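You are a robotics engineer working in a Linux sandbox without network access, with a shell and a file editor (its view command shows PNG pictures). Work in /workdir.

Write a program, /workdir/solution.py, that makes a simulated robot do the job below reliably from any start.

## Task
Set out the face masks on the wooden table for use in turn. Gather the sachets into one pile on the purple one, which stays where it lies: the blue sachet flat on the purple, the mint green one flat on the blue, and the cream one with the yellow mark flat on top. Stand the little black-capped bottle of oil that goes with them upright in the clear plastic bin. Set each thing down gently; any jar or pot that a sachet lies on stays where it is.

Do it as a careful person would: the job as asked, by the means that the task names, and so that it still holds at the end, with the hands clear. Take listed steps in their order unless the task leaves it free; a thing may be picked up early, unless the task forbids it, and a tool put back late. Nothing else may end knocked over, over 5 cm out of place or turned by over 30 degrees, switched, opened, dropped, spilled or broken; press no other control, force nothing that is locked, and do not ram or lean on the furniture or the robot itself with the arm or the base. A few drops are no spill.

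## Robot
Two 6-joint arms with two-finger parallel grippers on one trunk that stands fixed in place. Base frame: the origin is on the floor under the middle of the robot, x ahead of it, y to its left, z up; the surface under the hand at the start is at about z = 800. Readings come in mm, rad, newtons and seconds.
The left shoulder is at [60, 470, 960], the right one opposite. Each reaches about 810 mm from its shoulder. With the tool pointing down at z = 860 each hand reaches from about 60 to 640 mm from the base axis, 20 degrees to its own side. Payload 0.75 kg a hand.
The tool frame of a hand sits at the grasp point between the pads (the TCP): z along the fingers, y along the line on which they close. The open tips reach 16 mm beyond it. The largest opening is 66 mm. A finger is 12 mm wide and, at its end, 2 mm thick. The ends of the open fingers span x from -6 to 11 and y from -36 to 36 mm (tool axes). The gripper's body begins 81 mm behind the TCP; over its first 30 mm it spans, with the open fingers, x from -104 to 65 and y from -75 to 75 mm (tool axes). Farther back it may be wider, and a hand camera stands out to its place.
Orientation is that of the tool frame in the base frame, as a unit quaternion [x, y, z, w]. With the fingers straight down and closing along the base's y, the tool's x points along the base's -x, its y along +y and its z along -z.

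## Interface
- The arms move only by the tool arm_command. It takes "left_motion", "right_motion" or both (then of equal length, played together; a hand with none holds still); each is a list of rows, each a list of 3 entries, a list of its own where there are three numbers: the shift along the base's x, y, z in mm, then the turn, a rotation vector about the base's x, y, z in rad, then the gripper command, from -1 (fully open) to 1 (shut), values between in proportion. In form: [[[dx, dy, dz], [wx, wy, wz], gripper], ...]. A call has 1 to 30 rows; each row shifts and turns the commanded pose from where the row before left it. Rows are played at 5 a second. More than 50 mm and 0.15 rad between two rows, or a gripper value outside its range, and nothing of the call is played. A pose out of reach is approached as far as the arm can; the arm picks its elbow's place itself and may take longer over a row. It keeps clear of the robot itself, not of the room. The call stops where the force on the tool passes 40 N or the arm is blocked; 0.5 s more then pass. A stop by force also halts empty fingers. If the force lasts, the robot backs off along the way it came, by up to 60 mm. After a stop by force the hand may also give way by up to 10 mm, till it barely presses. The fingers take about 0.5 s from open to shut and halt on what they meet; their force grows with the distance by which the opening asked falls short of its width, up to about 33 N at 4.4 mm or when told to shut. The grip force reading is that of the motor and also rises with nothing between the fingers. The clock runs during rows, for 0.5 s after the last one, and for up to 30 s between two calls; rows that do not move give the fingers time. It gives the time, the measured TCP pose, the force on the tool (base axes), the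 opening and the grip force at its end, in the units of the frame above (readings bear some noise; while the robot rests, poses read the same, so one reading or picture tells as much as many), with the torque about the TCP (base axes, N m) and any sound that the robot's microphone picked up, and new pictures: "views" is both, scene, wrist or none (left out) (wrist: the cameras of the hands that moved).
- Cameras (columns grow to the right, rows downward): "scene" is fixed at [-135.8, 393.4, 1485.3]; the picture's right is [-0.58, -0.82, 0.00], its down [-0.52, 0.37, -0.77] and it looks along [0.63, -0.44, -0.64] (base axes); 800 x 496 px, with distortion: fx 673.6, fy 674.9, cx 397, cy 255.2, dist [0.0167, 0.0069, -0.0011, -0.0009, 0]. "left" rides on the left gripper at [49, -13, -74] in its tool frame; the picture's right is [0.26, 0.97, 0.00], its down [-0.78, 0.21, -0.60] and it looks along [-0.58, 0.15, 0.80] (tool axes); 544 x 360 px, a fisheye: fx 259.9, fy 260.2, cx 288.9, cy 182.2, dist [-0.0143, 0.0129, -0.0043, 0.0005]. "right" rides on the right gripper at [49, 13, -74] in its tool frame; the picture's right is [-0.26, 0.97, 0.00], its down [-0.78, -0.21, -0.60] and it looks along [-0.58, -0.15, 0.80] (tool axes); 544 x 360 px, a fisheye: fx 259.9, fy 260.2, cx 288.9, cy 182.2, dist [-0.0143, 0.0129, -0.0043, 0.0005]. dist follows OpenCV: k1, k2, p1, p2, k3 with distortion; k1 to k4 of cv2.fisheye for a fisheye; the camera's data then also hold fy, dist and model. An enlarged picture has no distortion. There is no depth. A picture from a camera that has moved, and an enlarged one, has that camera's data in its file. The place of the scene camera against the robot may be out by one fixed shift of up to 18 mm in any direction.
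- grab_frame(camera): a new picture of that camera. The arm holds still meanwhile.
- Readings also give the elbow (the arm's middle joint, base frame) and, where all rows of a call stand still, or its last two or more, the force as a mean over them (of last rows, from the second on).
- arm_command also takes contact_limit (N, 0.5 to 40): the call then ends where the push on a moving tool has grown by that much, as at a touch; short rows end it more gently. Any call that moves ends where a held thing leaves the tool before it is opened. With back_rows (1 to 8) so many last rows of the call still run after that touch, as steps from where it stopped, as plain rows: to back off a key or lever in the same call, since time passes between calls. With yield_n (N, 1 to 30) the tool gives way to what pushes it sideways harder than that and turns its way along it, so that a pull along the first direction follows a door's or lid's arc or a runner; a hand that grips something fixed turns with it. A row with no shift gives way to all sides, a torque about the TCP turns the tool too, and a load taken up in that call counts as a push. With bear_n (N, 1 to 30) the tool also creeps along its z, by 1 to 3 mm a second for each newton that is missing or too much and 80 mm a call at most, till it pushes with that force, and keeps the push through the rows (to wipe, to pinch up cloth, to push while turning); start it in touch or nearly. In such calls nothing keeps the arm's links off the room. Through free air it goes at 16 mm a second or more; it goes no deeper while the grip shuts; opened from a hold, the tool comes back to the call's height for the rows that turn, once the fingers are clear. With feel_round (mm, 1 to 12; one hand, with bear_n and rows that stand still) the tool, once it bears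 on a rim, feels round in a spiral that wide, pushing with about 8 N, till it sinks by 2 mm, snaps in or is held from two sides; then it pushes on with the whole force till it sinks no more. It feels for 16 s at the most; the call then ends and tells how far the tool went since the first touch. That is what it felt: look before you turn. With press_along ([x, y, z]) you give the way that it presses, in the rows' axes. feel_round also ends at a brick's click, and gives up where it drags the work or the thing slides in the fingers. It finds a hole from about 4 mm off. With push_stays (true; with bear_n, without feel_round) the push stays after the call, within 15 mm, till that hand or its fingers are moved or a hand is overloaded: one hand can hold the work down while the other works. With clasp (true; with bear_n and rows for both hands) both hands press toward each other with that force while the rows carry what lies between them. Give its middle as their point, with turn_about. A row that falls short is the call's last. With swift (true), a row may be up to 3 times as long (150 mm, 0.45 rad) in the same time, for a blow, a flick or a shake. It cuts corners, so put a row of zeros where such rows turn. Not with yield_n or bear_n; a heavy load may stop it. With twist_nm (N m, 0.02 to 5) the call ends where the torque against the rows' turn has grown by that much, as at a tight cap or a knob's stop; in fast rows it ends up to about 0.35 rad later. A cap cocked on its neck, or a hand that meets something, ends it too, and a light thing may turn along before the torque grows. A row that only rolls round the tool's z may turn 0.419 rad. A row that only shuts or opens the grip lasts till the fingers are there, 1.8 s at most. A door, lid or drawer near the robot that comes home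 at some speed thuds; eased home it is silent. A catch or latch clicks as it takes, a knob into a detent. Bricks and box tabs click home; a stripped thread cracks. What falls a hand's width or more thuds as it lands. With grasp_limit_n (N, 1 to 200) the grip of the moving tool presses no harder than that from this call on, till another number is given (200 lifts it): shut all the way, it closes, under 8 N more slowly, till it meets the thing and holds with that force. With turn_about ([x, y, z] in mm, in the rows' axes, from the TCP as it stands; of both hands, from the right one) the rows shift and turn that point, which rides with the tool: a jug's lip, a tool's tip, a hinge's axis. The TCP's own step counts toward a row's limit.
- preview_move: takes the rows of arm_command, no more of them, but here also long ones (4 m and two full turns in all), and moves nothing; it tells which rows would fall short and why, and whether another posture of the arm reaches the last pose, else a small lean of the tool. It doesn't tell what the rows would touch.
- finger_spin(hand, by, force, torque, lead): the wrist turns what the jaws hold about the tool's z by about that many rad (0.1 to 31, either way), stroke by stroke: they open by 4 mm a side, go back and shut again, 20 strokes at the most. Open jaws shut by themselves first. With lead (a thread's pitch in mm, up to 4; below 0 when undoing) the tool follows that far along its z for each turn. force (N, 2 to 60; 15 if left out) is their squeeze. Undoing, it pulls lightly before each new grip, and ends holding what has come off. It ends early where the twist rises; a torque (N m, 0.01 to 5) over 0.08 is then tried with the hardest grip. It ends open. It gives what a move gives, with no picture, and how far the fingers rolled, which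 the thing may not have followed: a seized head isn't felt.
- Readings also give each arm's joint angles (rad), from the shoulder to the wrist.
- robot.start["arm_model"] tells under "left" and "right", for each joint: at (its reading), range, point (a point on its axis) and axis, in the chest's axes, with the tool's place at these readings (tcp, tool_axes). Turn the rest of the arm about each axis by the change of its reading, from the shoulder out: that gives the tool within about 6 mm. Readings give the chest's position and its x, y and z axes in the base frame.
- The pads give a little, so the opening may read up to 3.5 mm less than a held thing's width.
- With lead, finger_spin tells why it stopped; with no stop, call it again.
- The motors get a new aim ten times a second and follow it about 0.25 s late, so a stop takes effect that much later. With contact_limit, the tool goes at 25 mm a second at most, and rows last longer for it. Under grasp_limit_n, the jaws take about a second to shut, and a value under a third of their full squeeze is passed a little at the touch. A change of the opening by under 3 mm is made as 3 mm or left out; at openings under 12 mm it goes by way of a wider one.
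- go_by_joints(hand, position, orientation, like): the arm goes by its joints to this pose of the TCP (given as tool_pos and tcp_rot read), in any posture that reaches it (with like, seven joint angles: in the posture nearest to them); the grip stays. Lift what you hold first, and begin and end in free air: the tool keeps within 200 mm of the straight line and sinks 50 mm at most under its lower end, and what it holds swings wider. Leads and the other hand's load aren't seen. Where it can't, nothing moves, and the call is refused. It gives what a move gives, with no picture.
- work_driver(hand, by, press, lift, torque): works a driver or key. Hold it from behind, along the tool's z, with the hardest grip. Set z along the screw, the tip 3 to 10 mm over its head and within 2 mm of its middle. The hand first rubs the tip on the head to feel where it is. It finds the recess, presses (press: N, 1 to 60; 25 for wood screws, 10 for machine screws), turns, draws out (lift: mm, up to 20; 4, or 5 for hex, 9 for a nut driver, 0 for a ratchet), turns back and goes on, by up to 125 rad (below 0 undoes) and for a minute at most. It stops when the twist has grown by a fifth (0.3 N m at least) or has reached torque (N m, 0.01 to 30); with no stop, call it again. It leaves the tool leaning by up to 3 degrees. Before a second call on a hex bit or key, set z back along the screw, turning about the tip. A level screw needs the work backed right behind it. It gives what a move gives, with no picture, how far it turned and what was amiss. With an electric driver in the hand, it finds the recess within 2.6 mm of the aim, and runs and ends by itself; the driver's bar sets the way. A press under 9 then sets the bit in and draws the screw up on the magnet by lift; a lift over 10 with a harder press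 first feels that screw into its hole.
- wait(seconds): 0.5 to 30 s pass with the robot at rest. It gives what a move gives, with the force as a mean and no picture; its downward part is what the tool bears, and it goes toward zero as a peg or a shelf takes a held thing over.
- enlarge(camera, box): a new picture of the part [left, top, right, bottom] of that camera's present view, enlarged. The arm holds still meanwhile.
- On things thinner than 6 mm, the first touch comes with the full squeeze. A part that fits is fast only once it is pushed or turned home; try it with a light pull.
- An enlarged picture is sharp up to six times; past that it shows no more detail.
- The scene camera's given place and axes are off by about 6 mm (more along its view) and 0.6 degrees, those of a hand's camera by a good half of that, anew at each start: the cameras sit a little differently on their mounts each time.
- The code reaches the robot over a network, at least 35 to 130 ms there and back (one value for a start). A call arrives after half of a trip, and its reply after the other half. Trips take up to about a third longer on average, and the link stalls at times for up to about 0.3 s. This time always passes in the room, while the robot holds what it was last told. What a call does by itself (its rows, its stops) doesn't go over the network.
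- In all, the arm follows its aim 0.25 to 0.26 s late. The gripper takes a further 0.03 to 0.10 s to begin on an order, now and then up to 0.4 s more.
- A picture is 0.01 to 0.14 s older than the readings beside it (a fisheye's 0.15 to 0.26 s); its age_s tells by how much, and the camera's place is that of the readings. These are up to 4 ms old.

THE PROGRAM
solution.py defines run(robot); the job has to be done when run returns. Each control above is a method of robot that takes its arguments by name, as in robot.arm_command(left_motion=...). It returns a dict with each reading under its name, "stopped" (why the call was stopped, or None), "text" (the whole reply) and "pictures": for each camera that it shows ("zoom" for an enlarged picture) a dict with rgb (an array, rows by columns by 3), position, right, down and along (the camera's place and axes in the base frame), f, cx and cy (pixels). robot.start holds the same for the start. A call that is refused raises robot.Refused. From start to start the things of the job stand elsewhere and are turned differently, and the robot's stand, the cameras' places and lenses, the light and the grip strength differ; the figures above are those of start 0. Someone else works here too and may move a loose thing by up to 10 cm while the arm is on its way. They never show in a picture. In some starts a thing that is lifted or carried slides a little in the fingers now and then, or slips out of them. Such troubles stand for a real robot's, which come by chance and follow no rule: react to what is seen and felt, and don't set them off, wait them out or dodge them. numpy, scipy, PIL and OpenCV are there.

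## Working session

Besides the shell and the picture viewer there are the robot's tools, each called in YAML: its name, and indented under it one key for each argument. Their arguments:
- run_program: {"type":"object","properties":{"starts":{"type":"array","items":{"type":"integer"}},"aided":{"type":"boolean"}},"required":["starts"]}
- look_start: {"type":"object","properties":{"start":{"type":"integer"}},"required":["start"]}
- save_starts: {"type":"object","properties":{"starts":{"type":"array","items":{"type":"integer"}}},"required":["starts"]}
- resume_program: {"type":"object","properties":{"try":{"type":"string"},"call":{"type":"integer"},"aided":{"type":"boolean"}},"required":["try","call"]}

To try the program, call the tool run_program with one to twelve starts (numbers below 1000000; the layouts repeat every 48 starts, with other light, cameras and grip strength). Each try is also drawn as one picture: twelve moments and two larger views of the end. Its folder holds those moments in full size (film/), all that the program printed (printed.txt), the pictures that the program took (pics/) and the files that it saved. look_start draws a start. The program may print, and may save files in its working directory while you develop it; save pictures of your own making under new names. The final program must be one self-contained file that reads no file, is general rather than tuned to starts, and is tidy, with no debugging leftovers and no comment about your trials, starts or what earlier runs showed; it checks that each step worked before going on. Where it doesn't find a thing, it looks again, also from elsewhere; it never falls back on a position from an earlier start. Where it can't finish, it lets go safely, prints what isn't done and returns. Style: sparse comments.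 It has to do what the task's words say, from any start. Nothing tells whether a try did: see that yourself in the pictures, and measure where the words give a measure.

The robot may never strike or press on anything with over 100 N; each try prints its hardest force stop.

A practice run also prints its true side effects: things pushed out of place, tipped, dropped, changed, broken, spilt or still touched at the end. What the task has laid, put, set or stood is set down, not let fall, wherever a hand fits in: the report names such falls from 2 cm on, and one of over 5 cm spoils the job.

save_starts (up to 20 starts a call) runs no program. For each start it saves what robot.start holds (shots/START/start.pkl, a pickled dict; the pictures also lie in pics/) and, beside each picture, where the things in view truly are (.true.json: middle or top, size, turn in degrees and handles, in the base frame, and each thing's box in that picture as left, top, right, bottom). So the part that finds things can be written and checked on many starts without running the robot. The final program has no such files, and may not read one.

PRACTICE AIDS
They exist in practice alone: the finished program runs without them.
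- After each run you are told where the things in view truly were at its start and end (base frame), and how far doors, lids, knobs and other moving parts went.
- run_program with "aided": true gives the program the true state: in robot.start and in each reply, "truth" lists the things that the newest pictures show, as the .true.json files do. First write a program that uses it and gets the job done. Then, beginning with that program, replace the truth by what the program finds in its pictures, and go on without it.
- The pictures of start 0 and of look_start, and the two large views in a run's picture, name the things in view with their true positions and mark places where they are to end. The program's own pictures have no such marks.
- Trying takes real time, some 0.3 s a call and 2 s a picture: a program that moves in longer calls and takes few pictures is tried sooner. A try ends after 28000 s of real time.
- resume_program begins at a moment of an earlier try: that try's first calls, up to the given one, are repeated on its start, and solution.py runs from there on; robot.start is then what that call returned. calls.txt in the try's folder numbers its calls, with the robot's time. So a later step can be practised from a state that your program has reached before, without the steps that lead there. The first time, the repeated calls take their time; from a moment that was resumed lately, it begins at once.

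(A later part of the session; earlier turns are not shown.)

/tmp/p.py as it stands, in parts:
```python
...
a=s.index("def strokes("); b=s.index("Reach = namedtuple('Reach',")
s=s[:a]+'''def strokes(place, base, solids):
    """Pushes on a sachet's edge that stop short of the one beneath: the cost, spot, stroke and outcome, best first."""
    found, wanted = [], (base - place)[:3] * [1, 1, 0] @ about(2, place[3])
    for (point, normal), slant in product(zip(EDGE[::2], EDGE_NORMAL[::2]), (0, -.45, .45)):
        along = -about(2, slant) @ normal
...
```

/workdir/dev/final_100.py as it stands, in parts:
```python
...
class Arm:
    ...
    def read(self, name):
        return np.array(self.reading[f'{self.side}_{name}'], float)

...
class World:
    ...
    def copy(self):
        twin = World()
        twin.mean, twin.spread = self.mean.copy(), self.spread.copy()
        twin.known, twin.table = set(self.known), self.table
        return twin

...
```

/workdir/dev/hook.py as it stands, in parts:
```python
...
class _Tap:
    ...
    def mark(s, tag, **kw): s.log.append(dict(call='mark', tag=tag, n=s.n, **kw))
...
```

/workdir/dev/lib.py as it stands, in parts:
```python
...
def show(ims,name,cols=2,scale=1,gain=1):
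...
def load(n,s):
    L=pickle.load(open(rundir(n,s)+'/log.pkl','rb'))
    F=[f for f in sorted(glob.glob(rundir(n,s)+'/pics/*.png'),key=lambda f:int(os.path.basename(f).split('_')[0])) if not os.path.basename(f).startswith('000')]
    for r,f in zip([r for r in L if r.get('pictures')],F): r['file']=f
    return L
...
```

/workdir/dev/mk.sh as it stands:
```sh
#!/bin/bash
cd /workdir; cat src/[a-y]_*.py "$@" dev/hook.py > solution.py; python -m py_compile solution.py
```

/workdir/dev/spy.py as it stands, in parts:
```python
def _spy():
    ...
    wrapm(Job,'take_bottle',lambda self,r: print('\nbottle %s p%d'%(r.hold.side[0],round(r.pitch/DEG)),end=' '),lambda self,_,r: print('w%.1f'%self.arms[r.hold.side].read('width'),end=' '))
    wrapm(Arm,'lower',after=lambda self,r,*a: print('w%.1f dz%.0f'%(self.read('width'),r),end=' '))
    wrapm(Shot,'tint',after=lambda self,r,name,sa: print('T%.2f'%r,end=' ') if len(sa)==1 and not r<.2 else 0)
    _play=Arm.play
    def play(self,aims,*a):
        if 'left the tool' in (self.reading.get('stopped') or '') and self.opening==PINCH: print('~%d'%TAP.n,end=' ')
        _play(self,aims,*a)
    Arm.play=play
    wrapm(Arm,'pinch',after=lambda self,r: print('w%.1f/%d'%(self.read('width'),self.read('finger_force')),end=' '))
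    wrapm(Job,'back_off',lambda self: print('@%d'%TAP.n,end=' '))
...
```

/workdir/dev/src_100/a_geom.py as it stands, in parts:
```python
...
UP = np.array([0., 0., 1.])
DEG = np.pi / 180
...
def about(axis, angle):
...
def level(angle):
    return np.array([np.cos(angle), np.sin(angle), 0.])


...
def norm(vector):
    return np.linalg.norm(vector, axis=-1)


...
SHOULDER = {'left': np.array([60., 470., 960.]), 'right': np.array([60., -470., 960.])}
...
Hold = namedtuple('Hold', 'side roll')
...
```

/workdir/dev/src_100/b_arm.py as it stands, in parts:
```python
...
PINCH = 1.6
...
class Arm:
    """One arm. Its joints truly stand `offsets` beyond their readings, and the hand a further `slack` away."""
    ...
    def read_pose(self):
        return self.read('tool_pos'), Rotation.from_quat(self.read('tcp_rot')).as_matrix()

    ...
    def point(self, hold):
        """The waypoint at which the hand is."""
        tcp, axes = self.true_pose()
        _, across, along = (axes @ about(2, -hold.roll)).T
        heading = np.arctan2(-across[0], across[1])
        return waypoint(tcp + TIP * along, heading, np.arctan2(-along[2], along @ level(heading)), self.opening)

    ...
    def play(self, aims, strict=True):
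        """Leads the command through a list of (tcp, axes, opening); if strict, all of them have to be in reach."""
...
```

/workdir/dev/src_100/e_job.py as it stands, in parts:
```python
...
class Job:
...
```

View /workdir/view/a.png

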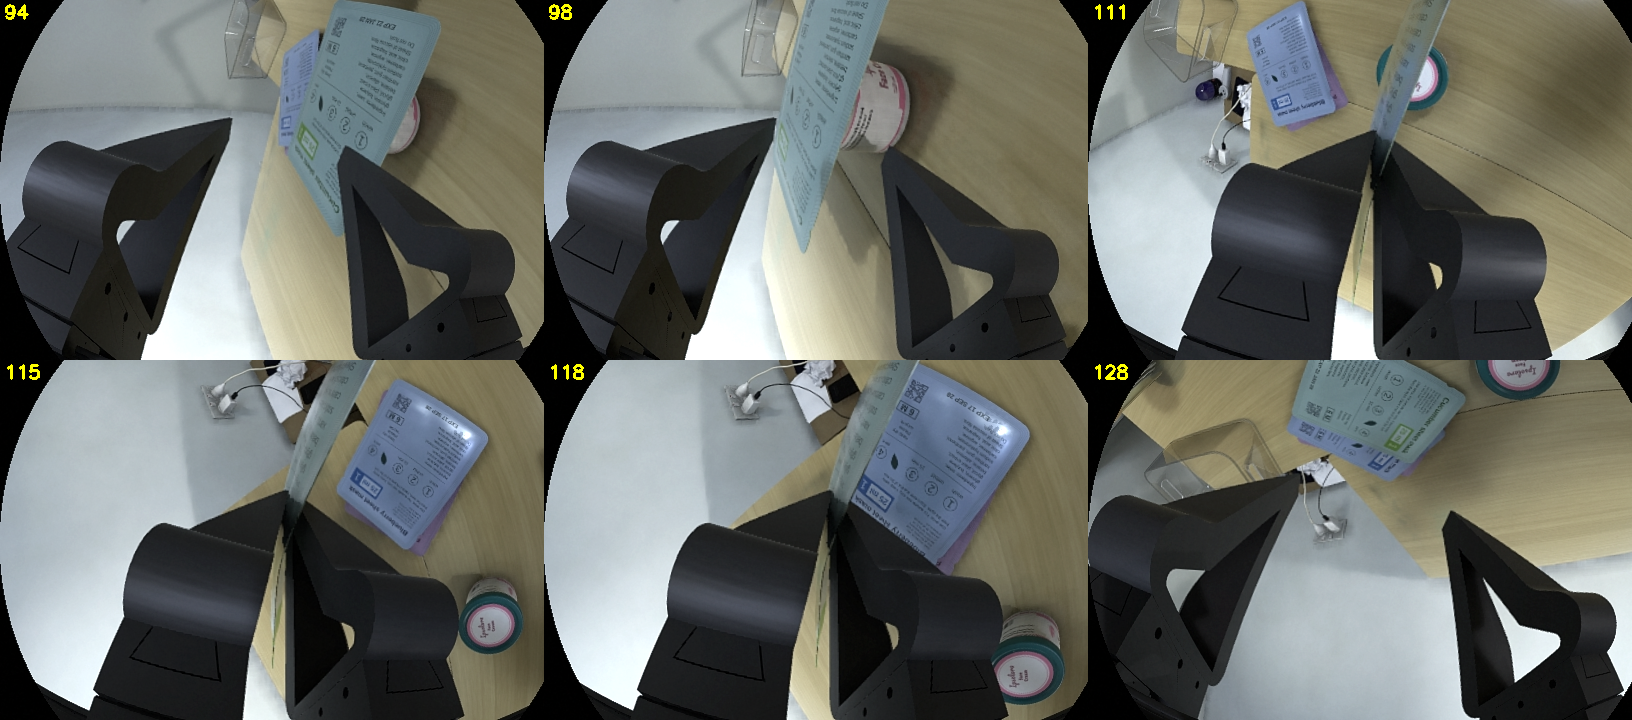

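```bash
cd /workdir && cat > solution.py <<'E'
import numpy as np
def run(robot):
    s=robot.start
    print({k:s[k] for k in s if k.startswith('left') and 'joint' not in k}, s['stopped'], s['text'][:200])
    r=robot.grab_frame(camera='left')
    for t in r.get('truth',[]):
        if 'sachet' in t['name']: print(t)
    r=robot.enlarge(camera='scene',box=[230,230,470,400])
E
```

```text
(no output)
```

resume_program:
  try: "101_start647"
  call: 97
  aided: true

```text
start 647: the program ran to its end; ended at 209 s after 2 calls; force stops 0; side effects: mask cucumber is still touched; picture: runs/102_start647/film.png
truly, at the start (base frame, mm): oil dropper bottle middle [348.0, -10.0, 840.0], turned -90.0 degrees; clear organiser bin top [519.0, -202.0, 803.0], turned 160.0 degrees; face mask sachet middle [318.0, -150.0, 897.0], turned -90.0 degrees; face mask sachet middle [577.0, 31.0, 802.0], turned -48.0 degrees; face mask sachet middle [528.0, 200.0, 855.0], turned -90.0 degrees; face mask sachet middle [328.0, 130.0, 855.0], turned -90.0 degrees; cotton bud pot middle [318.0, -150.0, 847.0], turned -90.0 degrees; lid middle [348.0, -10.0, 874.0], turned -90.0 degrees; clay mask jar middle [328.0, 130.0, 825.0], turned -90.0 degrees; face cream jar middle [528.0, 200.0, 825.0], turned -90.0 degrees; clear organiser bin middle [519.0, -202.0, 837.0], turned 160.0 degrees
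truly, at the end (base frame, mm): oil dropper bottle middle [348.0, -10.0, 840.0], turned -90.0 degrees; clear organiser bin top [519.0, -202.0, 803.0], turned 160.0 degrees; face mask sachet middle [575.0, 22.0, 807.0]; face mask sachet middle [577.0, 31.0, 802.0], turned -48.0 degrees; face mask sachet middle [567.0, 26.0, 828.0]; face mask sachet middle [328.0, 130.0, 855.0], turned -90.0 degrees; lid middle [528.0, 198.0, 848.0], turned -90.0 degrees; face cream jar middle [528.0, 198.0, 825.0], turned -90.0 degrees; lid middle [348.0, -10.0, 874.0], turned -90.0 degrees; clay mask jar middle [328.0, 130.0, 825.0], turned -90.0 degrees; clear organiser bin middle [519.0, -202.0, 837.0], turned 160.0 degrees; cotton bud pot middle [318.0, -150.0, 847.0], turned -90.0 degrees
{'left_tool_pos': [549.9, 54.5, 850.2], 'left_tcp_rot': [-0.3, 0.876, -0.352, 0.137], 'left_ft_force': [17.2, -12.7, -6.1], 'left_torque': [0.22, 0.36, -0.21], 'left_width': 1.5, 'left_finger_force': 1.3, 'left_elbow': [254.1, 320.0, 1143.2]} None time: 208.3
left_tool_pos: [549.9, 54.5, 850.2]
left_tcp_rot: [-0.3, 0.876, -0.352, 0.137]
left_ft_force: [17.2, -12.7, -6.1]
left_torque: [0.22, 0.36, -0.21]
left_width: 1.5
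left_finger_force: 1.3
le
{'name': 'face mask sachet', 'centre': [575.0, 22.0, 807.0], 'corners': [[671.0, 15.0, 806.0], [612.0, 111.0, 808.0], [478.0, 30.0, 807.0], [537.0, -66.0, 806.0]], 'top_z': 810.0}
{'name': 'face mask sachet', 'centre': [577.0, 31.0, 802.0], 'size': [115.0, 158.0, 5.0], 'yaw': -48.0, 'tilt': 0, 'foot_top_z': [800.0, 805.0]}
{'name': 'face mask sachet', 'centre': [567.0, 26.0, 828.0], 'corners': [[660.0, 33.0, 811.0], [598.0, 112.0, 856.0], [476.0, 15.0, 856.0], [537.0, -64.0, 810.0]], 'top_z': 861.0}
{'name': 'face mask sachet', 'centre': [328.0, 130.0, 855.0], 'size': [115.0, 158.0, 5.0], 'yaw': -90.0, 'tilt': 0, 'foot_top_z': [853.0, 858.0]}
```

resume_program:
  try: "101_start647"
  call: 100
  aided: true

```text
start 647: the program ran to its end; ended at 211 s after 2 calls; force stops 0; side effects: mask cucumber is still touched; picture: runs/103_start647/film.png
truly, at the start (base frame, mm): oil dropper bottle middle [348.0, -10.0, 840.0], turned -90.0 degrees; clear organiser bin top [519.0, -202.0, 803.0], turned 160.0 degrees; face mask sachet middle [318.0, -150.0, 897.0], turned -90.0 degrees; face mask sachet middle [577.0, 31.0, 802.0], turned -48.0 degrees; face mask sachet middle [528.0, 200.0, 855.0], turned -90.0 degrees; face mask sachet middle [328.0, 130.0, 855.0], turned -90.0 degrees; cotton bud pot middle [318.0, -150.0, 847.0], turned -90.0 degrees; lid middle [348.0, -10.0, 874.0], turned -90.0 degrees; clay mask jar middle [328.0, 130.0, 825.0], turned -90.0 degrees; face cream jar middle [528.0, 200.0, 825.0], turned -90.0 degrees; clear organiser bin middle [519.0, -202.0, 837.0], turned 160.0 degrees
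truly, at the end (base frame, mm): oil dropper bottle middle [348.0, -10.0, 840.0], turned -90.0 degrees; clear organiser bin top [519.0, -202.0, 803.0], turned 160.0 degrees; face mask sachet middle [575.0, 22.0, 807.0]; face mask sachet middle [577.0, 31.0, 802.0], turned -48.0 degrees; face mask sachet middle [569.0, 26.0, 830.0]; face mask sachet middle [328.0, 130.0, 855.0], turned -90.0 degrees; lid middle [528.0, 198.0, 848.0], turned -90.0 degrees; face cream jar middle [528.0, 198.0, 825.0], turned -90.0 degrees; lid middle [348.0, -10.0, 874.0], turned -90.0 degrees; clay mask jar middle [328.0, 130.0, 825.0], turned -90.0 degrees; clear organiser bin middle [519.0, -202.0, 837.0], turned 160.0 degrees; cotton bud pot middle [318.0, -150.0, 847.0], turned -90.0 degrees
{'left_tool_pos': [557.5, 48.1, 861.2], 'left_tcp_rot': [-0.299, 0.875, -0.352, 0.145], 'left_ft_force': [-16.3, 12.1, 3.1], 'left_torque': [-0.18, -0.34, 0.14], 'left_width': 24.4, 'left_finger_force': 0.0, 'left_elbow': [254.1, 318.0, 1141.2]} None time: 211.1
left_tool_pos: [557.5, 48.1, 861.2]
left_tcp_rot: [-0.299, 0.875, -0.352, 0.145]
left_ft_force: [-16.3, 12.1, 3.1]
left_torque: [-0.18, -0.34, 0.14]
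left_width: 24.4
left_finger_force: 0.0
{'name': 'face mask sachet', 'centre': [575.0, 22.0, 807.0], 'corners': [[671.0, 15.0, 806.0], [612.0, 111.0, 808.0], [478.0, 30.0, 807.0], [538.0, -66.0, 806.0]], 'top_z': 810.0}
{'name': 'face mask sachet', 'centre': [577.0, 31.0, 802.0], 'size': [115.0, 158.0, 5.0], 'yaw': -48.0, 'tilt': 0, 'foot_top_z': [800.0, 805.0]}
{'name': 'face mask sachet', 'centre': [569.0, 26.0, 830.0], 'corners': [[663.0, 32.0, 810.0], [603.0, 111.0, 857.0], [478.0, 17.0, 858.0], [538.0, -62.0, 810.0]], 'top_z': 863.0}
{'name': 'face mask sachet', 'centre': [328.0, 130.0, 855.0], 'size': [115.0, 158.0, 5.0], 'yaw': -90.0, 'tilt': 0, 'foot_top_z': [853.0, 858.0]}
```

```bash
cd /workdir && cp dev/final_100.py solution.py; ls runs | tail -3; ls runs/102*/pics runs/103*/pics
```

```text
101_start648
102_start647
103_start647
runs/102_start647/pics:
121_left.json
121_left.png
122_zoom.json
122_zoom.png

runs/103_start647/pics:
125_left.json
125_left.png
126_zoom.json
126_zoom.png
```

```bash
cd /workdir && cat > solution.py <<'E'
import numpy as np
def run(robot):
    s=robot.start
    print({k:s[k] for k in s if k.startswith('left') and 'joint' not in k}, s['stopped'])
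    r=robot.grab_frame(camera='left')
    for t in r.get('truth',[]):
        if 'sachet' in t['name'] and 'corners' in t: print(t)
    r=robot.enlarge(camera='scene',box=[230,230,470,400])
E
```

```text
(no output)
```

resume_program:
  try: "101_start647"
  call: 101
  aided: true

```text
start 647: the program ran to its end; ended at 214 s after 2 calls; force stops 0; side effects: mask cucumber is still touched; picture: runs/104_start647/film.png
truly, at the start (base frame, mm): oil dropper bottle middle [348.0, -10.0, 840.0], turned -90.0 degrees; clear organiser bin top [519.0, -202.0, 803.0], turned 160.0 degrees; face mask sachet middle [318.0, -150.0, 897.0], turned -90.0 degrees; face mask sachet middle [577.0, 31.0, 802.0], turned -48.0 degrees; face mask sachet middle [528.0, 200.0, 855.0], turned -90.0 degrees; face mask sachet middle [328.0, 130.0, 855.0], turned -90.0 degrees; cotton bud pot middle [318.0, -150.0, 847.0], turned -90.0 degrees; lid middle [348.0, -10.0, 874.0], turned -90.0 degrees; clay mask jar middle [328.0, 130.0, 825.0], turned -90.0 degrees; face cream jar middle [528.0, 200.0, 825.0], turned -90.0 degrees; clear organiser bin middle [519.0, -202.0, 837.0], turned 160.0 degrees
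truly, at the end (base frame, mm): oil dropper bottle middle [348.0, -10.0, 840.0], turned -90.0 degrees; clear organiser bin top [519.0, -202.0, 803.0], turned 160.0 degrees; face mask sachet middle [574.0, 25.0, 807.0]; face mask sachet middle [577.0, 31.0, 802.0], turned -48.0 degrees; face mask sachet middle [548.0, 53.0, 822.0]; face mask sachet middle [328.0, 130.0, 855.0], turned -90.0 degrees; lid middle [528.0, 198.0, 848.0], turned -90.0 degrees; face cream jar middle [528.0, 198.0, 825.0], turned -90.0 degrees; lid middle [348.0, -10.0, 874.0], turned -90.0 degrees; clay mask jar middle [328.0, 130.0, 825.0], turned -90.0 degrees; clear organiser bin middle [519.0, -202.0, 837.0], turned 160.0 degrees; cotton bud pot middle [318.0, -150.0, 847.0], turned -90.0 degrees
{'left_tool_pos': [535.3, 78.6, 846.3], 'left_tcp_rot': [-0.301, 0.876, -0.348, 0.143], 'left_ft_force': [15.9, -11.0, -7.2], 'left_torque': [0.15, 0.36, -0.24], 'left_width': 24.4, 'left_finger_force': 0.0, 'left_elbow': [245.1, 331.0, 1160.2]} None
{'name': 'face mask sachet', 'centre': [574.0, 25.0, 807.0], 'corners': [[670.0, 14.0, 808.0], [614.0, 113.0, 808.0], [478.0, 36.0, 807.0], [534.0, -62.0, 807.0]], 'top_z': 809.0}
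{'name': 'face mask sachet', 'centre': [548.0, 53.0, 822.0], 'corners': [[643.0, 57.0, 813.0], [580.0, 140.0, 845.0], [455.0, 46.0, 844.0], [518.0, -37.0, 811.0]], 'top_z': 849.0}
```

```bash
cd /workdir && cp dev/final_100.py solution.py; python - <<'E'
exec(open('/workdir/dev/lib.py').read())
ims=[]
for k in ('left','zoom'):
  for r in (102,103,104):
    f=glob.glob('runs/%d_start647/pics/*%s.png'%(r,k))[0]; im=cv2.imread(f)[:,:,::-1].astype(float); im=np.clip(im*105/im.mean(),0,255).astype(np.uint8).copy()
    ims.append(cv2.resize(im,(544,360)))
show(ims,'a',cols=3)
E
```

```text
(no output)
```

View /workdir/view/a.png

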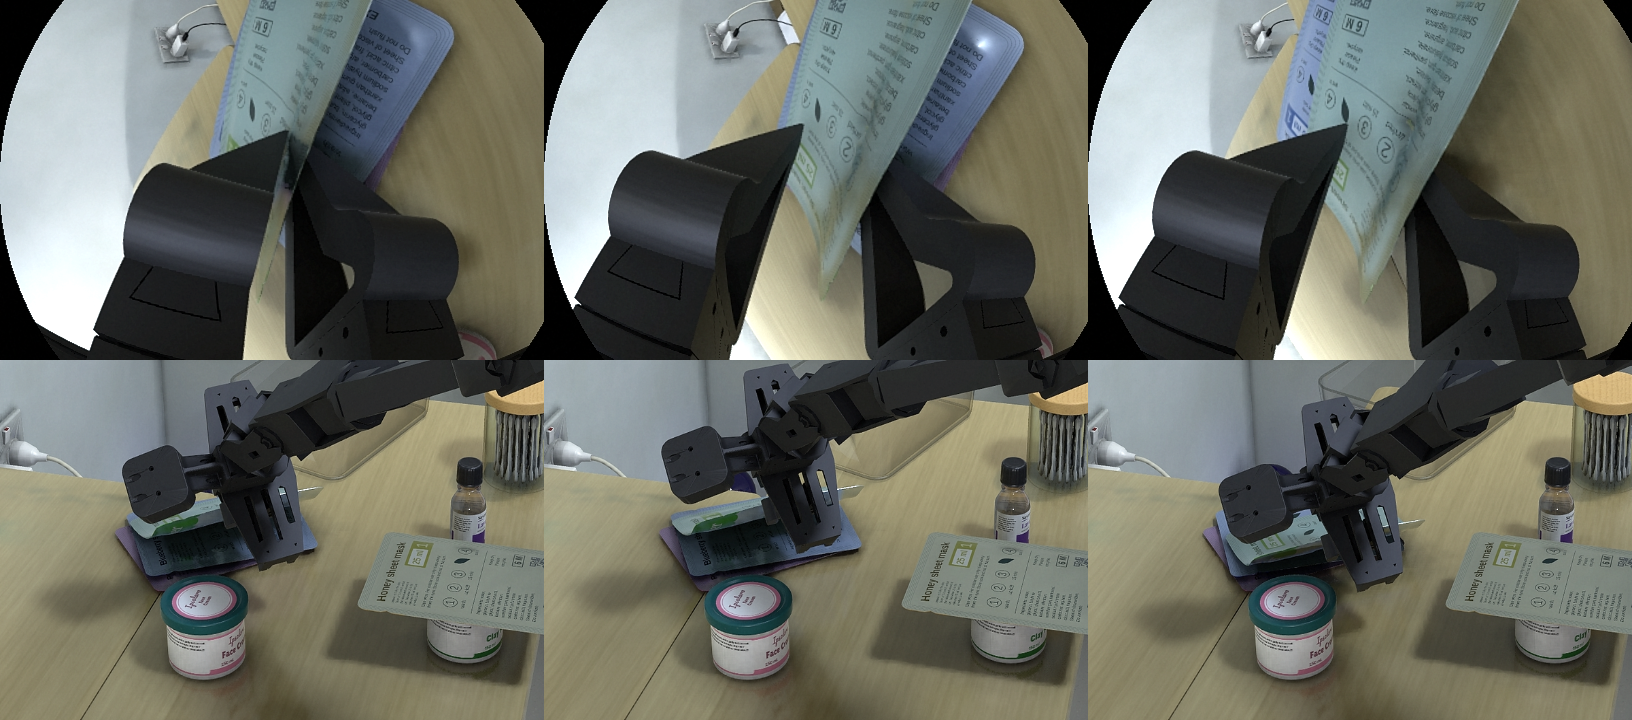

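```bash
cd /workdir && for r in 100_start628 100_start629; do ls runs/$r/pics | grep png | tr '\n' ' '; echo; done; ls -d runs/*start620 runs/*start580 runs/*start606; cat dev/laystat.py; cat dev/layend.py; cat dev/rel.py; cat dev/hook.py
```

```text
000_left.png 000_right.png 000_scene.png 007_left.png 011_left.png 015_left.png 020_right.png 024_right.png 030_left.png 033_left.png 038_left.png 053_left.png 057_left.png 060_left.png 073_left.png 077_left.png 080_left.png 086_left.png 104_left.png 107_left.png 111_left.png 120_left.png 124_left.png 127_left.png 133_left.png 147_left.png 151_left.png 154_left.png 164_left.png 169_right.png 172_right.png 175_right.png 179_right.png 182_right.png 187_right.png 197_right.png 220_right.png 
000_left.png 000_right.png 000_scene.png 007_left.png 011_left.png 015_left.png 020_right.png 024_right.png 028_right.png 032_right.png 035_right.png 039_right.png 054_right.png 058_right.png 061_right.png 071_right.png 076_left.png 080_left.png 085_left.png 100_left.png 103_left.png 106_left.png 115_left.png 119_left.png 122_left.png 125_left.png 139_left.png 142_left.png 145_left.png 154_left.png 158_right.png 162_right.png 165_right.png 168_right.png 171_right.png 176_right.png 187_right.png 210_right.png 
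runs/093_start580
runs/095_start606
runs/096_start620
runs/097_start580
runs/097_start606
runs/097_start620
runs/098_start606
runs/099_start606
import glob,re,sys,numpy as np,collections
R=[]
for f in sorted(glob.glob('runs/0*_start*/printed.txt')):
    k,s=map(int,re.findall(r'\d+',f))
    if k<int(sys.argv[1]) or k in (47,48,49): continue
    for m in re.finditer(r'\n(bl|mi|cr) (\w\w) f(\d+) p\d+ (.*?)>([+-]\d+) p(\d+)/(\d+) s(\d+)( o\d+)?.*?\((-?\d+) (-?\d+) t(-?\d+)\)',open(f).read()):
        R.append((k,s,m[1],m[2],int(m[3]),int(m[6]),int(m[7]),int(m[8]),int(m[10]),int(m[11]),int(m[12]),m[4]))
G=collections.defaultdict(list)
for r in R: G[(r[2],'long' if 60<r[4]<120 else 'short',r[5])].append(r[8:10])
for g in sorted(G):
    a=np.array(G[g]); print(g,len(a),np.percentile(a[:,0],[0,10,50,90,100]).round(),np.percentile(a[:,1],[0,50,100]).round())
for r in R:
    if r[8]<-10 or abs(r[9])>12 or r[8]>17: print(r)
exec(open('/workdir/dev/lib.py').read())
def cases(runs):
    for d in runs:
        n,s=d.split('/')[-1].split('_start'); L=load(n,s)
        for i,r in enumerate(L):
            if r['call']=='mark' and r['tag']=='layend':
                g=L[i-1]; last=[q for q in L[:i] if 'left_tool_pos' in q][-1]
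                sh=Shot(pic(n,s,g),FakeArm(r['side'],last)); w=World(); w.mean=r['mean'].copy(); w.known=set(r['known'])
                sh.slack=r['slack']; sh.calibrate(w[r['side']])
                laid=[q for q in L[i:] if q['call']=='mark' and q['tag']=='laid']
                yield s,ORDER[len(r['piled'])],sh,w,r,(laid[0] if laid else None)
if __name__=='__main__':
    ims=[]
    for s,name,sh,w,r,laid in cases(sorted(glob.glob('/workdir/runs/023_*'))):
        im=sh.camera['rgb'].astype(float); im=np.clip(im*105/im[im.sum(2)>20].mean(),0,255).astype(np.uint8).copy()
        cv2.putText(im,'%s %s %s %d'%(s,name,laid['e'].round(),laid['tw']),(5,340),0,.8,(255,255,0),2); ims.append(im)
    show(ims[:12],'a',cols=3,scale=.85); show(ims[12:],'b',cols=3,scale=.85)
exec(open('/workdir/dev/lib.py').read())
for n in map(int,sys.argv[1:]):
  for d in sorted(glob.glob('/workdir/runs/%03d_start*'%n)):
    s=int(d.split('start')[-1]); L=load(n,s); mean=None; holding=False; T=None; out=[]
    for i,r in enumerate(L):
        if r['call']=='mark' and r['tag']=='look': mean=r['mean']; slack=r['slack']; known=r['known']
        if r['call']=='mark' and r['tag']=='pick': name=r['name']; g=r['grasp']; holding=False; side=None
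        if r.get('truth'): T=r['truth']
        if r['call']=='arm_command' and mean is not None:
            sd=[k for k in SHOULDER if k+'_motion' in r['kw']][0]; rows=r['kw'][sd+'_motion']
            if rows[-1][2]==1: last=r
            elif len(rows)<4 and abs(rows[-1][2]-(1-14/33))<1e-6 and abs(last[sd+'_width'])<3 and r['n']-last['n']<4:
                p,R=forward(sd,np.delete(np.array(last[sd+'_joint angles']),2)+mean[SLOTS[sd]][:6]); tip=p+slack[:3]+15*R[:,2]-(mean[SLOTS['purple']]-truth(s)['purple'])[:3]
                y=R[:,1]*np.sign(R[2,1]); H=about(2,np.arctan2(y[1],y[0])); 
                def desc(T):
                    W=[t for t in T if 'corners' in t and norm(np.array(t['centre'])-tip)<120]
                    if not W: return '-'
                    t=max(W,key=lambda t:t['centre'][2]+t['top_z']); C=(np.array(t['corners'])-tip)@H; C=C[np.argsort(C[:,0])]
                    far=C[2:].mean(0); near=C[:2].mean(0); e=C[3]-C[2]
                    return 'far(%3d,%3d) near(%3d,%3d,z%3d) tw%3d'%(far[0],far[1],near[0],near[1],near[2]+tip[2]-800,np.degrees(np.arctan(-e[0]/e[1])))
                nxt=[q['truth'] for q in L[i:] if q.get('truth') and q['call']=='grab_frame']
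                print(n,s,name[:2],'p%d'%round(np.degrees(np.arccos(abs(R[2,1])))),'z%d'%(tip[2]-800),desc(T),'->',desc(nxt[0]) if nxt else '')


import pickle as _pk, time as _time, traceback as _tb
class _Tap:
    def __init__(s, robot):
        s._r = robot; s.start = robot.start; s.Refused = robot.Refused; s.log = []; s.n = 0; s.truth = robot.start.get('truth')
    def mark(s, tag, **kw): s.log.append(dict(call='mark', tag=tag, n=s.n, **kw))
    def __getattr__(s, name):
        f = getattr(s._r, name)
        def call(**kw):
            r = f(**kw); s.n += 1
            d = {k: v for k, v in r.items() if k != 'pictures'}
            d['pictures'] = {c: {k: v for k, v in p.items() if k != 'rgb'} for c, p in (r.get('pictures') or {}).items()}
            d.update(call=name, kw=kw, n=s.n); s.log.append(d)
            if r.get('truth'): s.truth = r['truth']
            return r
        return call
_run = run
def run(robot):
    global TAP
    np.set_printoptions(suppress=True, precision=2, linewidth=200)
    TAP = _Tap(robot); TAP.mark('start', **{k: v for k, v in robot.start.items() if k not in ('pictures', 'arm_model', 'text')})
    try: _run(TAP)
    except Trouble as e: print('TROUBLE',TAP.n,e)
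    except Exception: print(_tb.format_exc()[-400:])
    finally: import resource; print('M%d'%(resource.getrusage(0).ru_maxrss/1024),end=''); _pk.dump(TAP.log, open('log.pkl', 'wb'))
```

```bash
cd /workdir && python - <<'E'
exec(open('/workdir/dev/lib.py').read())
ims=[]
for r,s,ns in ((100,628,(57,60,73,77)),(100,629,(58,61,71,115))):
  for n in ns:
    f=glob.glob('runs/%d_start%d/pics/%03d_*.png'%(r,s,n))[0]; im=cv2.imread(f)[:,:,::-1].astype(float); im=np.clip(im*105/im.mean(),0,255).astype(np.uint8).copy()
    cv2.putText(im,'%d %d'%(s,n),(4,18),0,.6,(255,255,0),2); ims.append(im)
show(ims,'a',cols=4,scale=.75)
E
sed -i 's#runs/0\*_start#runs/*_start#' dev/laystat.py; python dev/laystat.py 60 | cut -c1-150 | head -70
```

```text
('bl', 'long', 38) 6 [-11.  -8.  -4.   6.  10.] [-4.  4.  7.]
('bl', 'long', 47) 34 [-26. -23.  -0.   6.  15.] [-10.   3.  10.]
('bl', 'long', 57) 12 [-20. -10.   7.  12.  13.] [-10.  -2.   6.]
('bl', 'long', 67) 3 [ 8.  8.  8. 10. 11.] [-6. -1.  0.]
('bl', 'short', 38) 2 [-5. -5. -4. -3. -3.] [-1.  0.  2.]
('bl', 'short', 47) 3 [-7. -7. -7.  1.  3.] [1. 1. 4.]
('bl', 'short', 57) 16 [-15.  -7.   0.   7.   7.] [-6.  2.  7.]
('bl', 'short', 67) 1 [5. 5. 5. 5. 5.] [-5. -5. -5.]
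('cr', 'long', 38) 27 [-9. -6. -3.  2.  9.] [-10.  -1.   6.]
('cr', 'long', 47) 18 [-11.  -6.  -2.   2.   6.] [-10.  -2.   5.]
('cr', 'long', 57) 14 [-9. -8. -3.  7.  9.] [-13.  -2.   2.]
('mi', 'long', 38) 20 [-13.  -8.  -2.   3.   7.] [-34.  -3.   3.]
('mi', 'long', 47) 19 [-13.  -9.  -2.   2.   4.] [-19.  -2.   4.]
('mi', 'long', 57) 20 [-26. -10.  -4.   9.  14.] [-20.  -4.   4.]
(60, 345, 'bl', 'ru', 90, 47, 48, 20, -23, 0, 4, 'w1.6/1 w1.9/1 ')
(60, 377, 'mi', 'lu', 90, 47, 48, 20, -13, 0, 3, 'w1.9/1 w1.5/0 ')
(60, 377, 'cr', 'lu', 90, 47, 48, 0, -11, 5, 1, 'w1.9/1 w1.5/1 T0.23 ')
(60, 5088, 'mi', 'lu', 114, 57, 58, 0, 5, -20, 11, 'w1.3/1 w1.3/1 ')
(61, 327, 'bl', 'ru', 90, 47, 48, 20, -23, 8, 9, 'w1.5/1 w1.5/1 ')
(61, 337, 'bl', 'ru', 90, 47, 48, 20, -26, 8, 10, 'w1.7/1 w1.5/1 ')
(61, 345, 'bl', 'ru', 90, 47, 48, 20, -21, 3, 7, 'w1.6/1 w2.6/0 ')
(61, 405, 'bl', 'ru', 90, 38, 39, 20, -11, 3, -5, 'w1.8/1 w2.2/2 ')
(61, 405, 'cr', 'lu', 90, 57, 58, 0, -5, -13, -11, 'w1.4/0 w1.1/28 ')
(62, 377, 'bl', 'ru', 90, 47, 48, 0, -22, -1, -1, 'w1.5/1 w1.6/2 ')
(65, 451, 'mi', 'lu', 90, 47, 48, 20, -11, -3, -1, 'w1.7/1 w1.7/0 ')
(69, 480, 'mi', 'lu', 114, 47, 48, 0, 4, -14, 13, 'w2.1/3 w2.1/4 ')
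(69, 500, 'bl', 'ru', 90, 47, 48, 0, -24, 1, 1, 'w2.0/1 w1.5/1 ')
(70, 0, 'mi', 'lu', 114, 38, 39, 0, -13, -23, 3, 'w2.0/3 w1.4/1 ')
(70, 480, 'mi', 'lu', 114, 38, 39, 0, -4, -25, -3, 'w2.1/3 w2.1/0 ')
(70, 528, 'mi', 'lu', 114, 38, 39, 0, 0, -34, 17, 'w1.3/1 w1.3/0 ')
(70, 530, 'bl', 'ld', 0, 57, 58, 0, -15, 7, 2, 'w1.4/0 Tnan ')
(70, 624, 'mi', 'lu', 114, 38, 39, 0, -9, -17, 8, 'w1.6/1 w1.2/1 ')
(70, 672, 'bl', 'ld', 0, 57, 68, 45, -12, 0, 2, 'w1.9/3 Tnan ')
(70, 672, 'mi', 'lu', 114, 47, 48, 0, -9, -19, 5, 'w1.7/0 w1.3/1 ')
(71, 768, 'mi', 'lu', 114, 38, 39, 0, 3, -13, -7, 'w2.0/3 w1.5/1 ')
(88, 539, 'bl', 'lu', 102, 57, 58, 0, -20, -10, 2, 'w1.7/1 w2.0/0 ~39 ~40 ')
(92, 540, 'bl', 'ru', 90, 47, 48, 0, -23, 8, 7, 'w1.5/2 w1.9/1 ')
(92, 548, 'mi', 'lu', 90, 57, 58, 0, -26, 1, 5, 'w2.0/0 w1.5/0 ')
(92, 68, 'bl', 'ru', 90, 47, 48, 0, -18, 6, 5, 'w1.3/0 w1.7/0 ')
(92, 68, 'mi', 'lu', 90, 57, 58, 0, -15, -7, -3, 'w1.0/1 w2.0/1 ')
(97, 606, 'bl', 'ru', 90, 57, 58, 0, -12, 6, 4, 'w1.4/1 w1.4/0 ')
(99, 581, 'bl', 'ru', 90, 47, 48, 0, -23, 5, 9, 'w1.1/0 w1.8/0 ')
(99, 585, 'bl', 'ru', 90, 47, 48, 20, -18, 10, 7, 'w2.0/0 w2.0/0 ')
```

View /workdir/view/a.png

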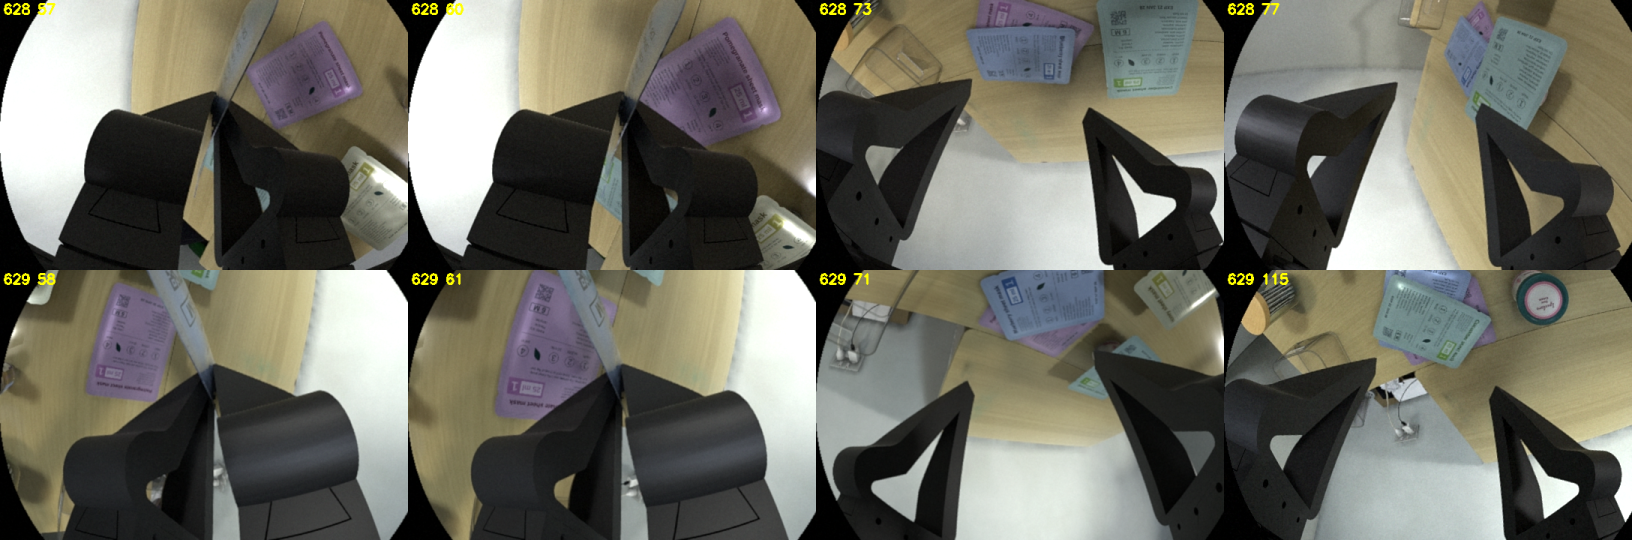

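```bash
cd /workdir && cat > dev/reltest.py <<'E'

def run(robot):
    s=robot.start; side=min(SHOULDER,key=lambda k:s[k+'_width']); arm=Arm(robot,side); arm.opening=PINCH
    tcp,axes=arm.read_pose(); hold=min((Hold(side,r) for r in (np.pi/2,-np.pi/2)),key=lambda h:abs(arm.point(h)[4]-.8))
    last=arm.point(hold); ahead,pitch=level(last[3]),last[4]; across=ahead*np.sin(pitch)+UP*np.cos(pitch); H=about(2,last[3])
    def tell(tag):
        r=robot.grab_frame(camera=side); p=arm.point(hold); low=p[:3]-across*arm.read('width')/2
        W=[t for t in r['truth'] if 'corners' in t and norm(np.array(t['centre'])-low)<130]
        t=max(W,key=lambda t:t['centre'][2]+t['top_z']); C=(np.array(t['corners'])-last[:3])@H; C=C[np.argsort(C[:,0])]
        print(tag,'far %d near %d,z%d mid z%d tip %d,z%d;'%(C[2:,0].mean(),C[:2,0].mean(),C[:2,2].mean()+last[2]-800,t['centre'][2]-800,(low-last[:3])@ahead,low[2]-800),end=' ')
    def move(v,opening,n):
        tcp,axes=arm.aim; o=arm.opening
        arm.play([(tcp+v*t,axes,o+(opening-o)*t) for t in np.arange(1,n+1)/n],False)
    print('p%d'%(pitch/DEG),end=' '); tell('0')
    exec(open('/workdir/dev/relway.txt').read() if False else WAY)
E
cat > dev/mkrel.sh <<'E'
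#!/bin/bash
cd /workdir; (cat src/[a-y]_*.py; echo "WAY='''$1'''"; cat dev/reltest.py) > solution.py
E
chmod +x dev/mkrel.sh; dev/mkrel.sh "move(20*across,40,4); tell('o'); move(-37*ahead-12*UP,40,8); tell('d'); move(70*UP-15*ahead,40,5); tell('u')"
for r in 061_start327 061_start337 062_start377 069_start500 092_start540 092_start548 099_start581 088_start539; do python - $r <<'E'
import sys,pickle
L=pickle.load(open('/workdir/runs/%s/log.pkl'%sys.argv[1],'rb')); out=[]
for r in L:
    if r['call']=='arm_command':
        for k,rows in r['kw'].items():
            if k.endswith('motion') and abs(rows[-1][2]-(1-24/33))<1e-6 and rows[0][2]>.5: out.append(r['n']-1)
print(sys.argv[1],out)
E
done
```

```text
061_start327 []
061_start337 []
062_start377 [52]
069_start500 [60, 96, 132]
092_start540 [49, 88, 126]
092_start548 [55, 96, 133]
099_start581 [50]
088_start539 [51, 88, 127]
```

resume_program:
  try: "101_start647"
  call: 99
  aided: true

```text
start 647: the program ran to its end; ended at 216 s after 7 calls; force stops 0; side effects: none; picture: runs/105_start647/film.png
truly, at the start (base frame, mm): oil dropper bottle middle [348.0, -10.0, 840.0], turned -90.0 degrees; clear organiser bin top [519.0, -202.0, 803.0], turned 160.0 degrees; face mask sachet middle [318.0, -150.0, 897.0], turned -90.0 degrees; face mask sachet middle [577.0, 31.0, 802.0], turned -48.0 degrees; face mask sachet middle [528.0, 200.0, 855.0], turned -90.0 degrees; face mask sachet middle [328.0, 130.0, 855.0], turned -90.0 degrees; cotton bud pot middle [318.0, -150.0, 847.0], turned -90.0 degrees; lid middle [348.0, -10.0, 874.0], turned -90.0 degrees; clay mask jar middle [328.0, 130.0, 825.0], turned -90.0 degrees; face cream jar middle [528.0, 200.0, 825.0], turned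 -90.0 degrees; clear organiser bin middle [519.0, -202.0, 837.0], turned 160.0 degrees
truly, at the end (base frame, mm): oil dropper bottle middle [348.0, -10.0, 840.0], turned -90.0 degrees; clear organiser bin top [519.0, -202.0, 803.0], turned 160.0 degrees; face mask sachet middle [575.0, 22.0, 807.0]; face mask sachet middle [577.0, 31.0, 802.0], turned -48.0 degrees; face mask sachet middle [567.0, 27.0, 811.0]; face mask sachet middle [328.0, 130.0, 855.0], turned -90.0 degrees; lid middle [528.0, 198.0, 848.0], turned -90.0 degrees; face cream jar middle [528.0, 198.0, 825.0], turned -90.0 degrees; lid middle [348.0, -10.0, 874.0], turned -90.0 degrees; clay mask jar middle [328.0, 130.0, 825.0], turned -90.0 degrees; clear organiser bin middle [519.0, -202.0, 837.0], turned 160.0 degrees; cotton bud pot middle [318.0, -150.0, 847.0], turned -90.0 degrees
p45 0 far 75 near -24,z56 mid z28 tip 0,z39; o far 71 near -22,z69 mid z39 tip 2,z54; d far 78 near -33,z24 mid z16 tip -34,z33; u far 78 near -34,z11 mid z11 tip -46,z103;
```

```bash
cd /workdir && sed -i "s/arm.opening=PINCH/arm.opening=24./" dev/reltest.py && dev/mkrel.sh "move(8*across,40,3); tell('o'); move(-18*ahead-9*UP,40,4); tell('h'); move(-19*ahead-6*UP,40,4); tell('d'); move(70*UP-15*ahead,40,5); tell('u')"
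```

```text
(no output)
```

resume_program:
  try: "092_start540"
  call: 50
  aided: true

```text
start 540: the program ran to its end; ended at 113 s after 9 calls; force stops 0; side effects: none; picture: runs/106_start540/film.png
truly, at the start (base frame, mm): oil dropper bottle middle [400.0, -8.0, 840.0], turned -90.0 degrees; clear organiser bin top [521.0, -216.0, 803.0], turned -11.0 degrees; face mask sachet middle [370.0, -148.0, 897.0], turned -90.0 degrees; face mask sachet middle [520.0, 44.0, 802.0], turned 174.0 degrees; face mask sachet middle [580.0, 202.0, 855.0], turned -90.0 degrees; face mask sachet middle [380.0, 132.0, 855.0], turned -90.0 degrees; cotton bud pot middle [370.0, -148.0, 847.0], turned -90.0 degrees; lid middle [400.0, -8.0, 874.0], turned -90.0 degrees; clay mask jar middle [380.0, 132.0, 825.0], turned -90.0 degrees; clear organiser bin middle [521.0, -216.0, 837.0], turned -11.0 degrees; face cream jar middle [580.0, 202.0, 825.0], turned -90.0 degrees
truly, at the end (base frame, mm): oil dropper bottle middle [400.0, -8.0, 840.0], turned -90.0 degrees; face mask sachet middle [514.0, 23.0, 806.0]; face mask sachet middle [510.0, 24.0, 803.0]; face mask sachet middle [580.0, 202.0, 855.0], turned -90.0 degrees; face mask sachet middle [380.0, 132.0, 855.0], turned -90.0 degrees; lid middle [400.0, -8.0, 874.0], turned -90.0 degrees; cotton bud pot middle [370.0, -148.0, 847.0], turned -90.0 degrees; clay mask jar middle [380.0, 132.0, 825.0], turned -90.0 degrees; clear organiser bin middle [521.0, -216.0, 837.0], turned -11.0 degrees; face cream jar middle [580.0, 202.0, 825.0], turned -90.0 degrees
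p47 0 far 77 near -27,z46 mid z24 tip -8,z33; o far 80 near -24,z43 mid z22 tip -9,z33; h far 80 near -32,z7 mid z7 tip -27,z1; d far 62 near -51,z6 mid z7 tip -46,z0; u far 50 near -62,z8 mid z6 tip -57,z66;
```

resume_program:
  try: "099_start581"
  call: 51
  aided: true

```text
start 581: the program ran to its end; ended at 110 s after 9 calls; force stops 0; side effects: none; picture: runs/107_start581/film.png
truly, at the start (base frame, mm): oil dropper bottle middle [348.0, -10.0, 840.0], turned -90.0 degrees; clear organiser bin top [512.0, -211.0, 803.0], turned 71.0 degrees; face mask sachet middle [318.0, -150.0, 897.0], turned -90.0 degrees; face mask sachet middle [532.0, 44.0, 802.0], turned 176.0 degrees; face mask sachet middle [528.0, 200.0, 855.0], turned -90.0 degrees; face mask sachet middle [328.0, 130.0, 855.0], turned -90.0 degrees; cotton bud pot middle [318.0, -150.0, 847.0], turned -90.0 degrees; lid middle [348.0, -10.0, 874.0], turned -90.0 degrees; clay mask jar middle [328.0, 130.0, 825.0], turned -90.0 degrees; clear organiser bin middle [512.0, -211.0, 837.0], turned 71.0 degrees; face cream jar middle [528.0, 200.0, 825.0], turned -90.0 degrees
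truly, at the end (base frame, mm): oil dropper bottle middle [348.0, -10.0, 840.0], turned -90.0 degrees; clear organiser bin top [512.0, -211.0, 803.0], turned 71.0 degrees; face mask sachet middle [509.0, 24.0, 807.0]; face mask sachet middle [532.0, 44.0, 802.0], turned 176.0 degrees; face mask sachet middle [528.0, 200.0, 855.0], turned -90.0 degrees; face mask sachet middle [328.0, 130.0, 855.0], turned -90.0 degrees; lid middle [348.0, -10.0, 874.0], turned -90.0 degrees; cotton bud pot middle [318.0, -147.0, 847.0], turned -90.0 degrees; clear organiser bin middle [512.0, -211.0, 837.0], turned 71.0 degrees; face cream jar middle [528.0, 200.0, 825.0], turned -90.0 degrees
truly, parts that move: dial turns from 0 (shut) to 355 (open) degrees: 0 at the start, 0 to 0 on the way, 0 at the end
p48 0 far 80 near -23,z43 mid z22 tip -8,z32; o far 86 near -18,z39 mid z21 tip -8,z32; h far 88 near -23,z6 mid z8 tip -24,z9; d far 85 near -25,z4 mid z7 tip -42,z1; u far 85 near -25,z4 mid z7 tip -57,z69;
```

resume_program:
  try: "092_start548"
  call: 97
  aided: true

```text
start 548: the program ran to its end; ended at 183 s after 9 calls; force stops 0; side effects: none; picture: runs/108_start548/film.png
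truly, at the start (base frame, mm): oil dropper bottle middle [344.0, -10.0, 840.0], turned -90.0 degrees; clear organiser bin top [506.0, -200.0, 803.0], turned 69.0 degrees; face mask sachet middle [314.0, -150.0, 897.0], turned -90.0 degrees; face mask sachet middle [546.0, 29.0, 802.0], turned -33.0 degrees; face mask sachet middle [524.0, 200.0, 855.0], turned -90.0 degrees; face mask sachet middle [324.0, 130.0, 855.0], turned -90.0 degrees; cotton bud pot middle [314.0, -150.0, 847.0], turned -90.0 degrees; lid middle [344.0, -10.0, 874.0], turned -90.0 degrees; clay mask jar middle [324.0, 130.0, 825.0], turned -90.0 degrees; clear organiser bin middle [506.0, -200.0, 837.0], turned 69.0 degrees; face cream jar middle [524.0, 200.0, 825.0], turned -90.0 degrees
truly, at the end (base frame, mm): oil dropper bottle middle [344.0, -10.0, 840.0], turned -90.0 degrees; clear organiser bin top [506.0, -200.0, 803.0], turned 69.0 degrees; face mask sachet middle [545.0, 42.0, 807.0]; face mask sachet middle [546.0, 29.0, 802.0], turned -33.0 degrees; face mask sachet middle [540.0, 44.0, 811.0]; face mask sachet middle [324.0, 130.0, 855.0], turned -90.0 degrees; lid middle [524.0, 200.0, 848.0], turned -90.0 degrees; face cream jar middle [524.0, 200.0, 825.0], turned -90.0 degrees; clay mask jar middle [324.0, 130.0, 825.0], turned -90.0 degrees; clear organiser bin middle [506.0, -200.0, 837.0], turned 69.0 degrees; cotton bud pot middle [314.0, -149.0, 847.0], turned -90.0 degrees
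p55 0 far 73 near -26,z57 mid z31 tip -10,z42; o far 75 near -24,z57 mid z31 tip -9,z43; h far 75 near -36,z18 mid z14 tip -29,z11; d far 64 near -47,z12 mid z11 tip -46,z8; u far 66 near -46,z10 mid z11 tip -58,z78;
```

```bash
cd /workdir && cat dev/nobottle.py; cat > dev/spy_rel.py <<'E'


def _spy_rel():
    S=type('S',(),{})(); S.on=False
    _withdraw,_go=Job.withdraw,Arm.go
    def tell(tag):
        arm,hold,last=S.arm,S.hold,S.last; ahead,pitch=level(last[3]),last[4]; across=ahead*np.sin(pitch)+UP*np.cos(pitch); H=about(2,last[3])
        r=TAP.grab_frame(camera=arm.side); p=arm.point(hold); low=p[:3]-across*arm.read('width')/2
        W=[t for t in r['truth'] if 'corners' in t and norm(np.array(t['centre'])-low)<130]
        if not W: return print(tag+'-',end=' ')
        t=max(W,key=lambda t:t['centre'][2]+t['top_z']); C=(np.array(t['corners'])-last[:3])@H; C=C[np.argsort(C[:,0])]
        if tag=='0': S.far=C[2:,0].mean()
        S.out.append((C[2:,0].mean()-S.far,C[:2,0].mean(),C[:2,2].mean()+last[2]-800,(low-last[:3])@ahead,low[2]-800,p[4]/DEG))
    def withdraw(self,last):
        S.arm,S.hold,S.last,S.out=self.arms[self.load.hold.side],self.load.hold,last,[]
        tell('0'); S.on=True
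        try: _withdraw(self,last)
        finally: S.on=False
        o=np.array(S.out); TAP.mark('release',o=o)
        print('[b%d '%-o[0,1]+' '.join('%+d/z%d/%d'%(a[0],a[2],a[4]) for a in o[1:-1])+' %+d]'%o[-1,0],end=' ')
    def go(self,*a,**k):
        _go(self,*a,**k)
        if S.on: tell('s')
    Job.withdraw,Arm.go=withdraw,go
    Job.square=lambda self,name: None
    Job.stand_bottle=lambda self: None
_spy_rel()
E
sed -i "s/wrapm(Arm,'pinch',after=lambda self,r: print('w%.1f\/%d'%(self.read('width'),self.read('finger_force')),end=' '))/pass/" dev/spy.py
dev/mk.sh dev/spy.py dev/spy_rel.py
```

```text
Job.stand_bottle=lambda self: None
```

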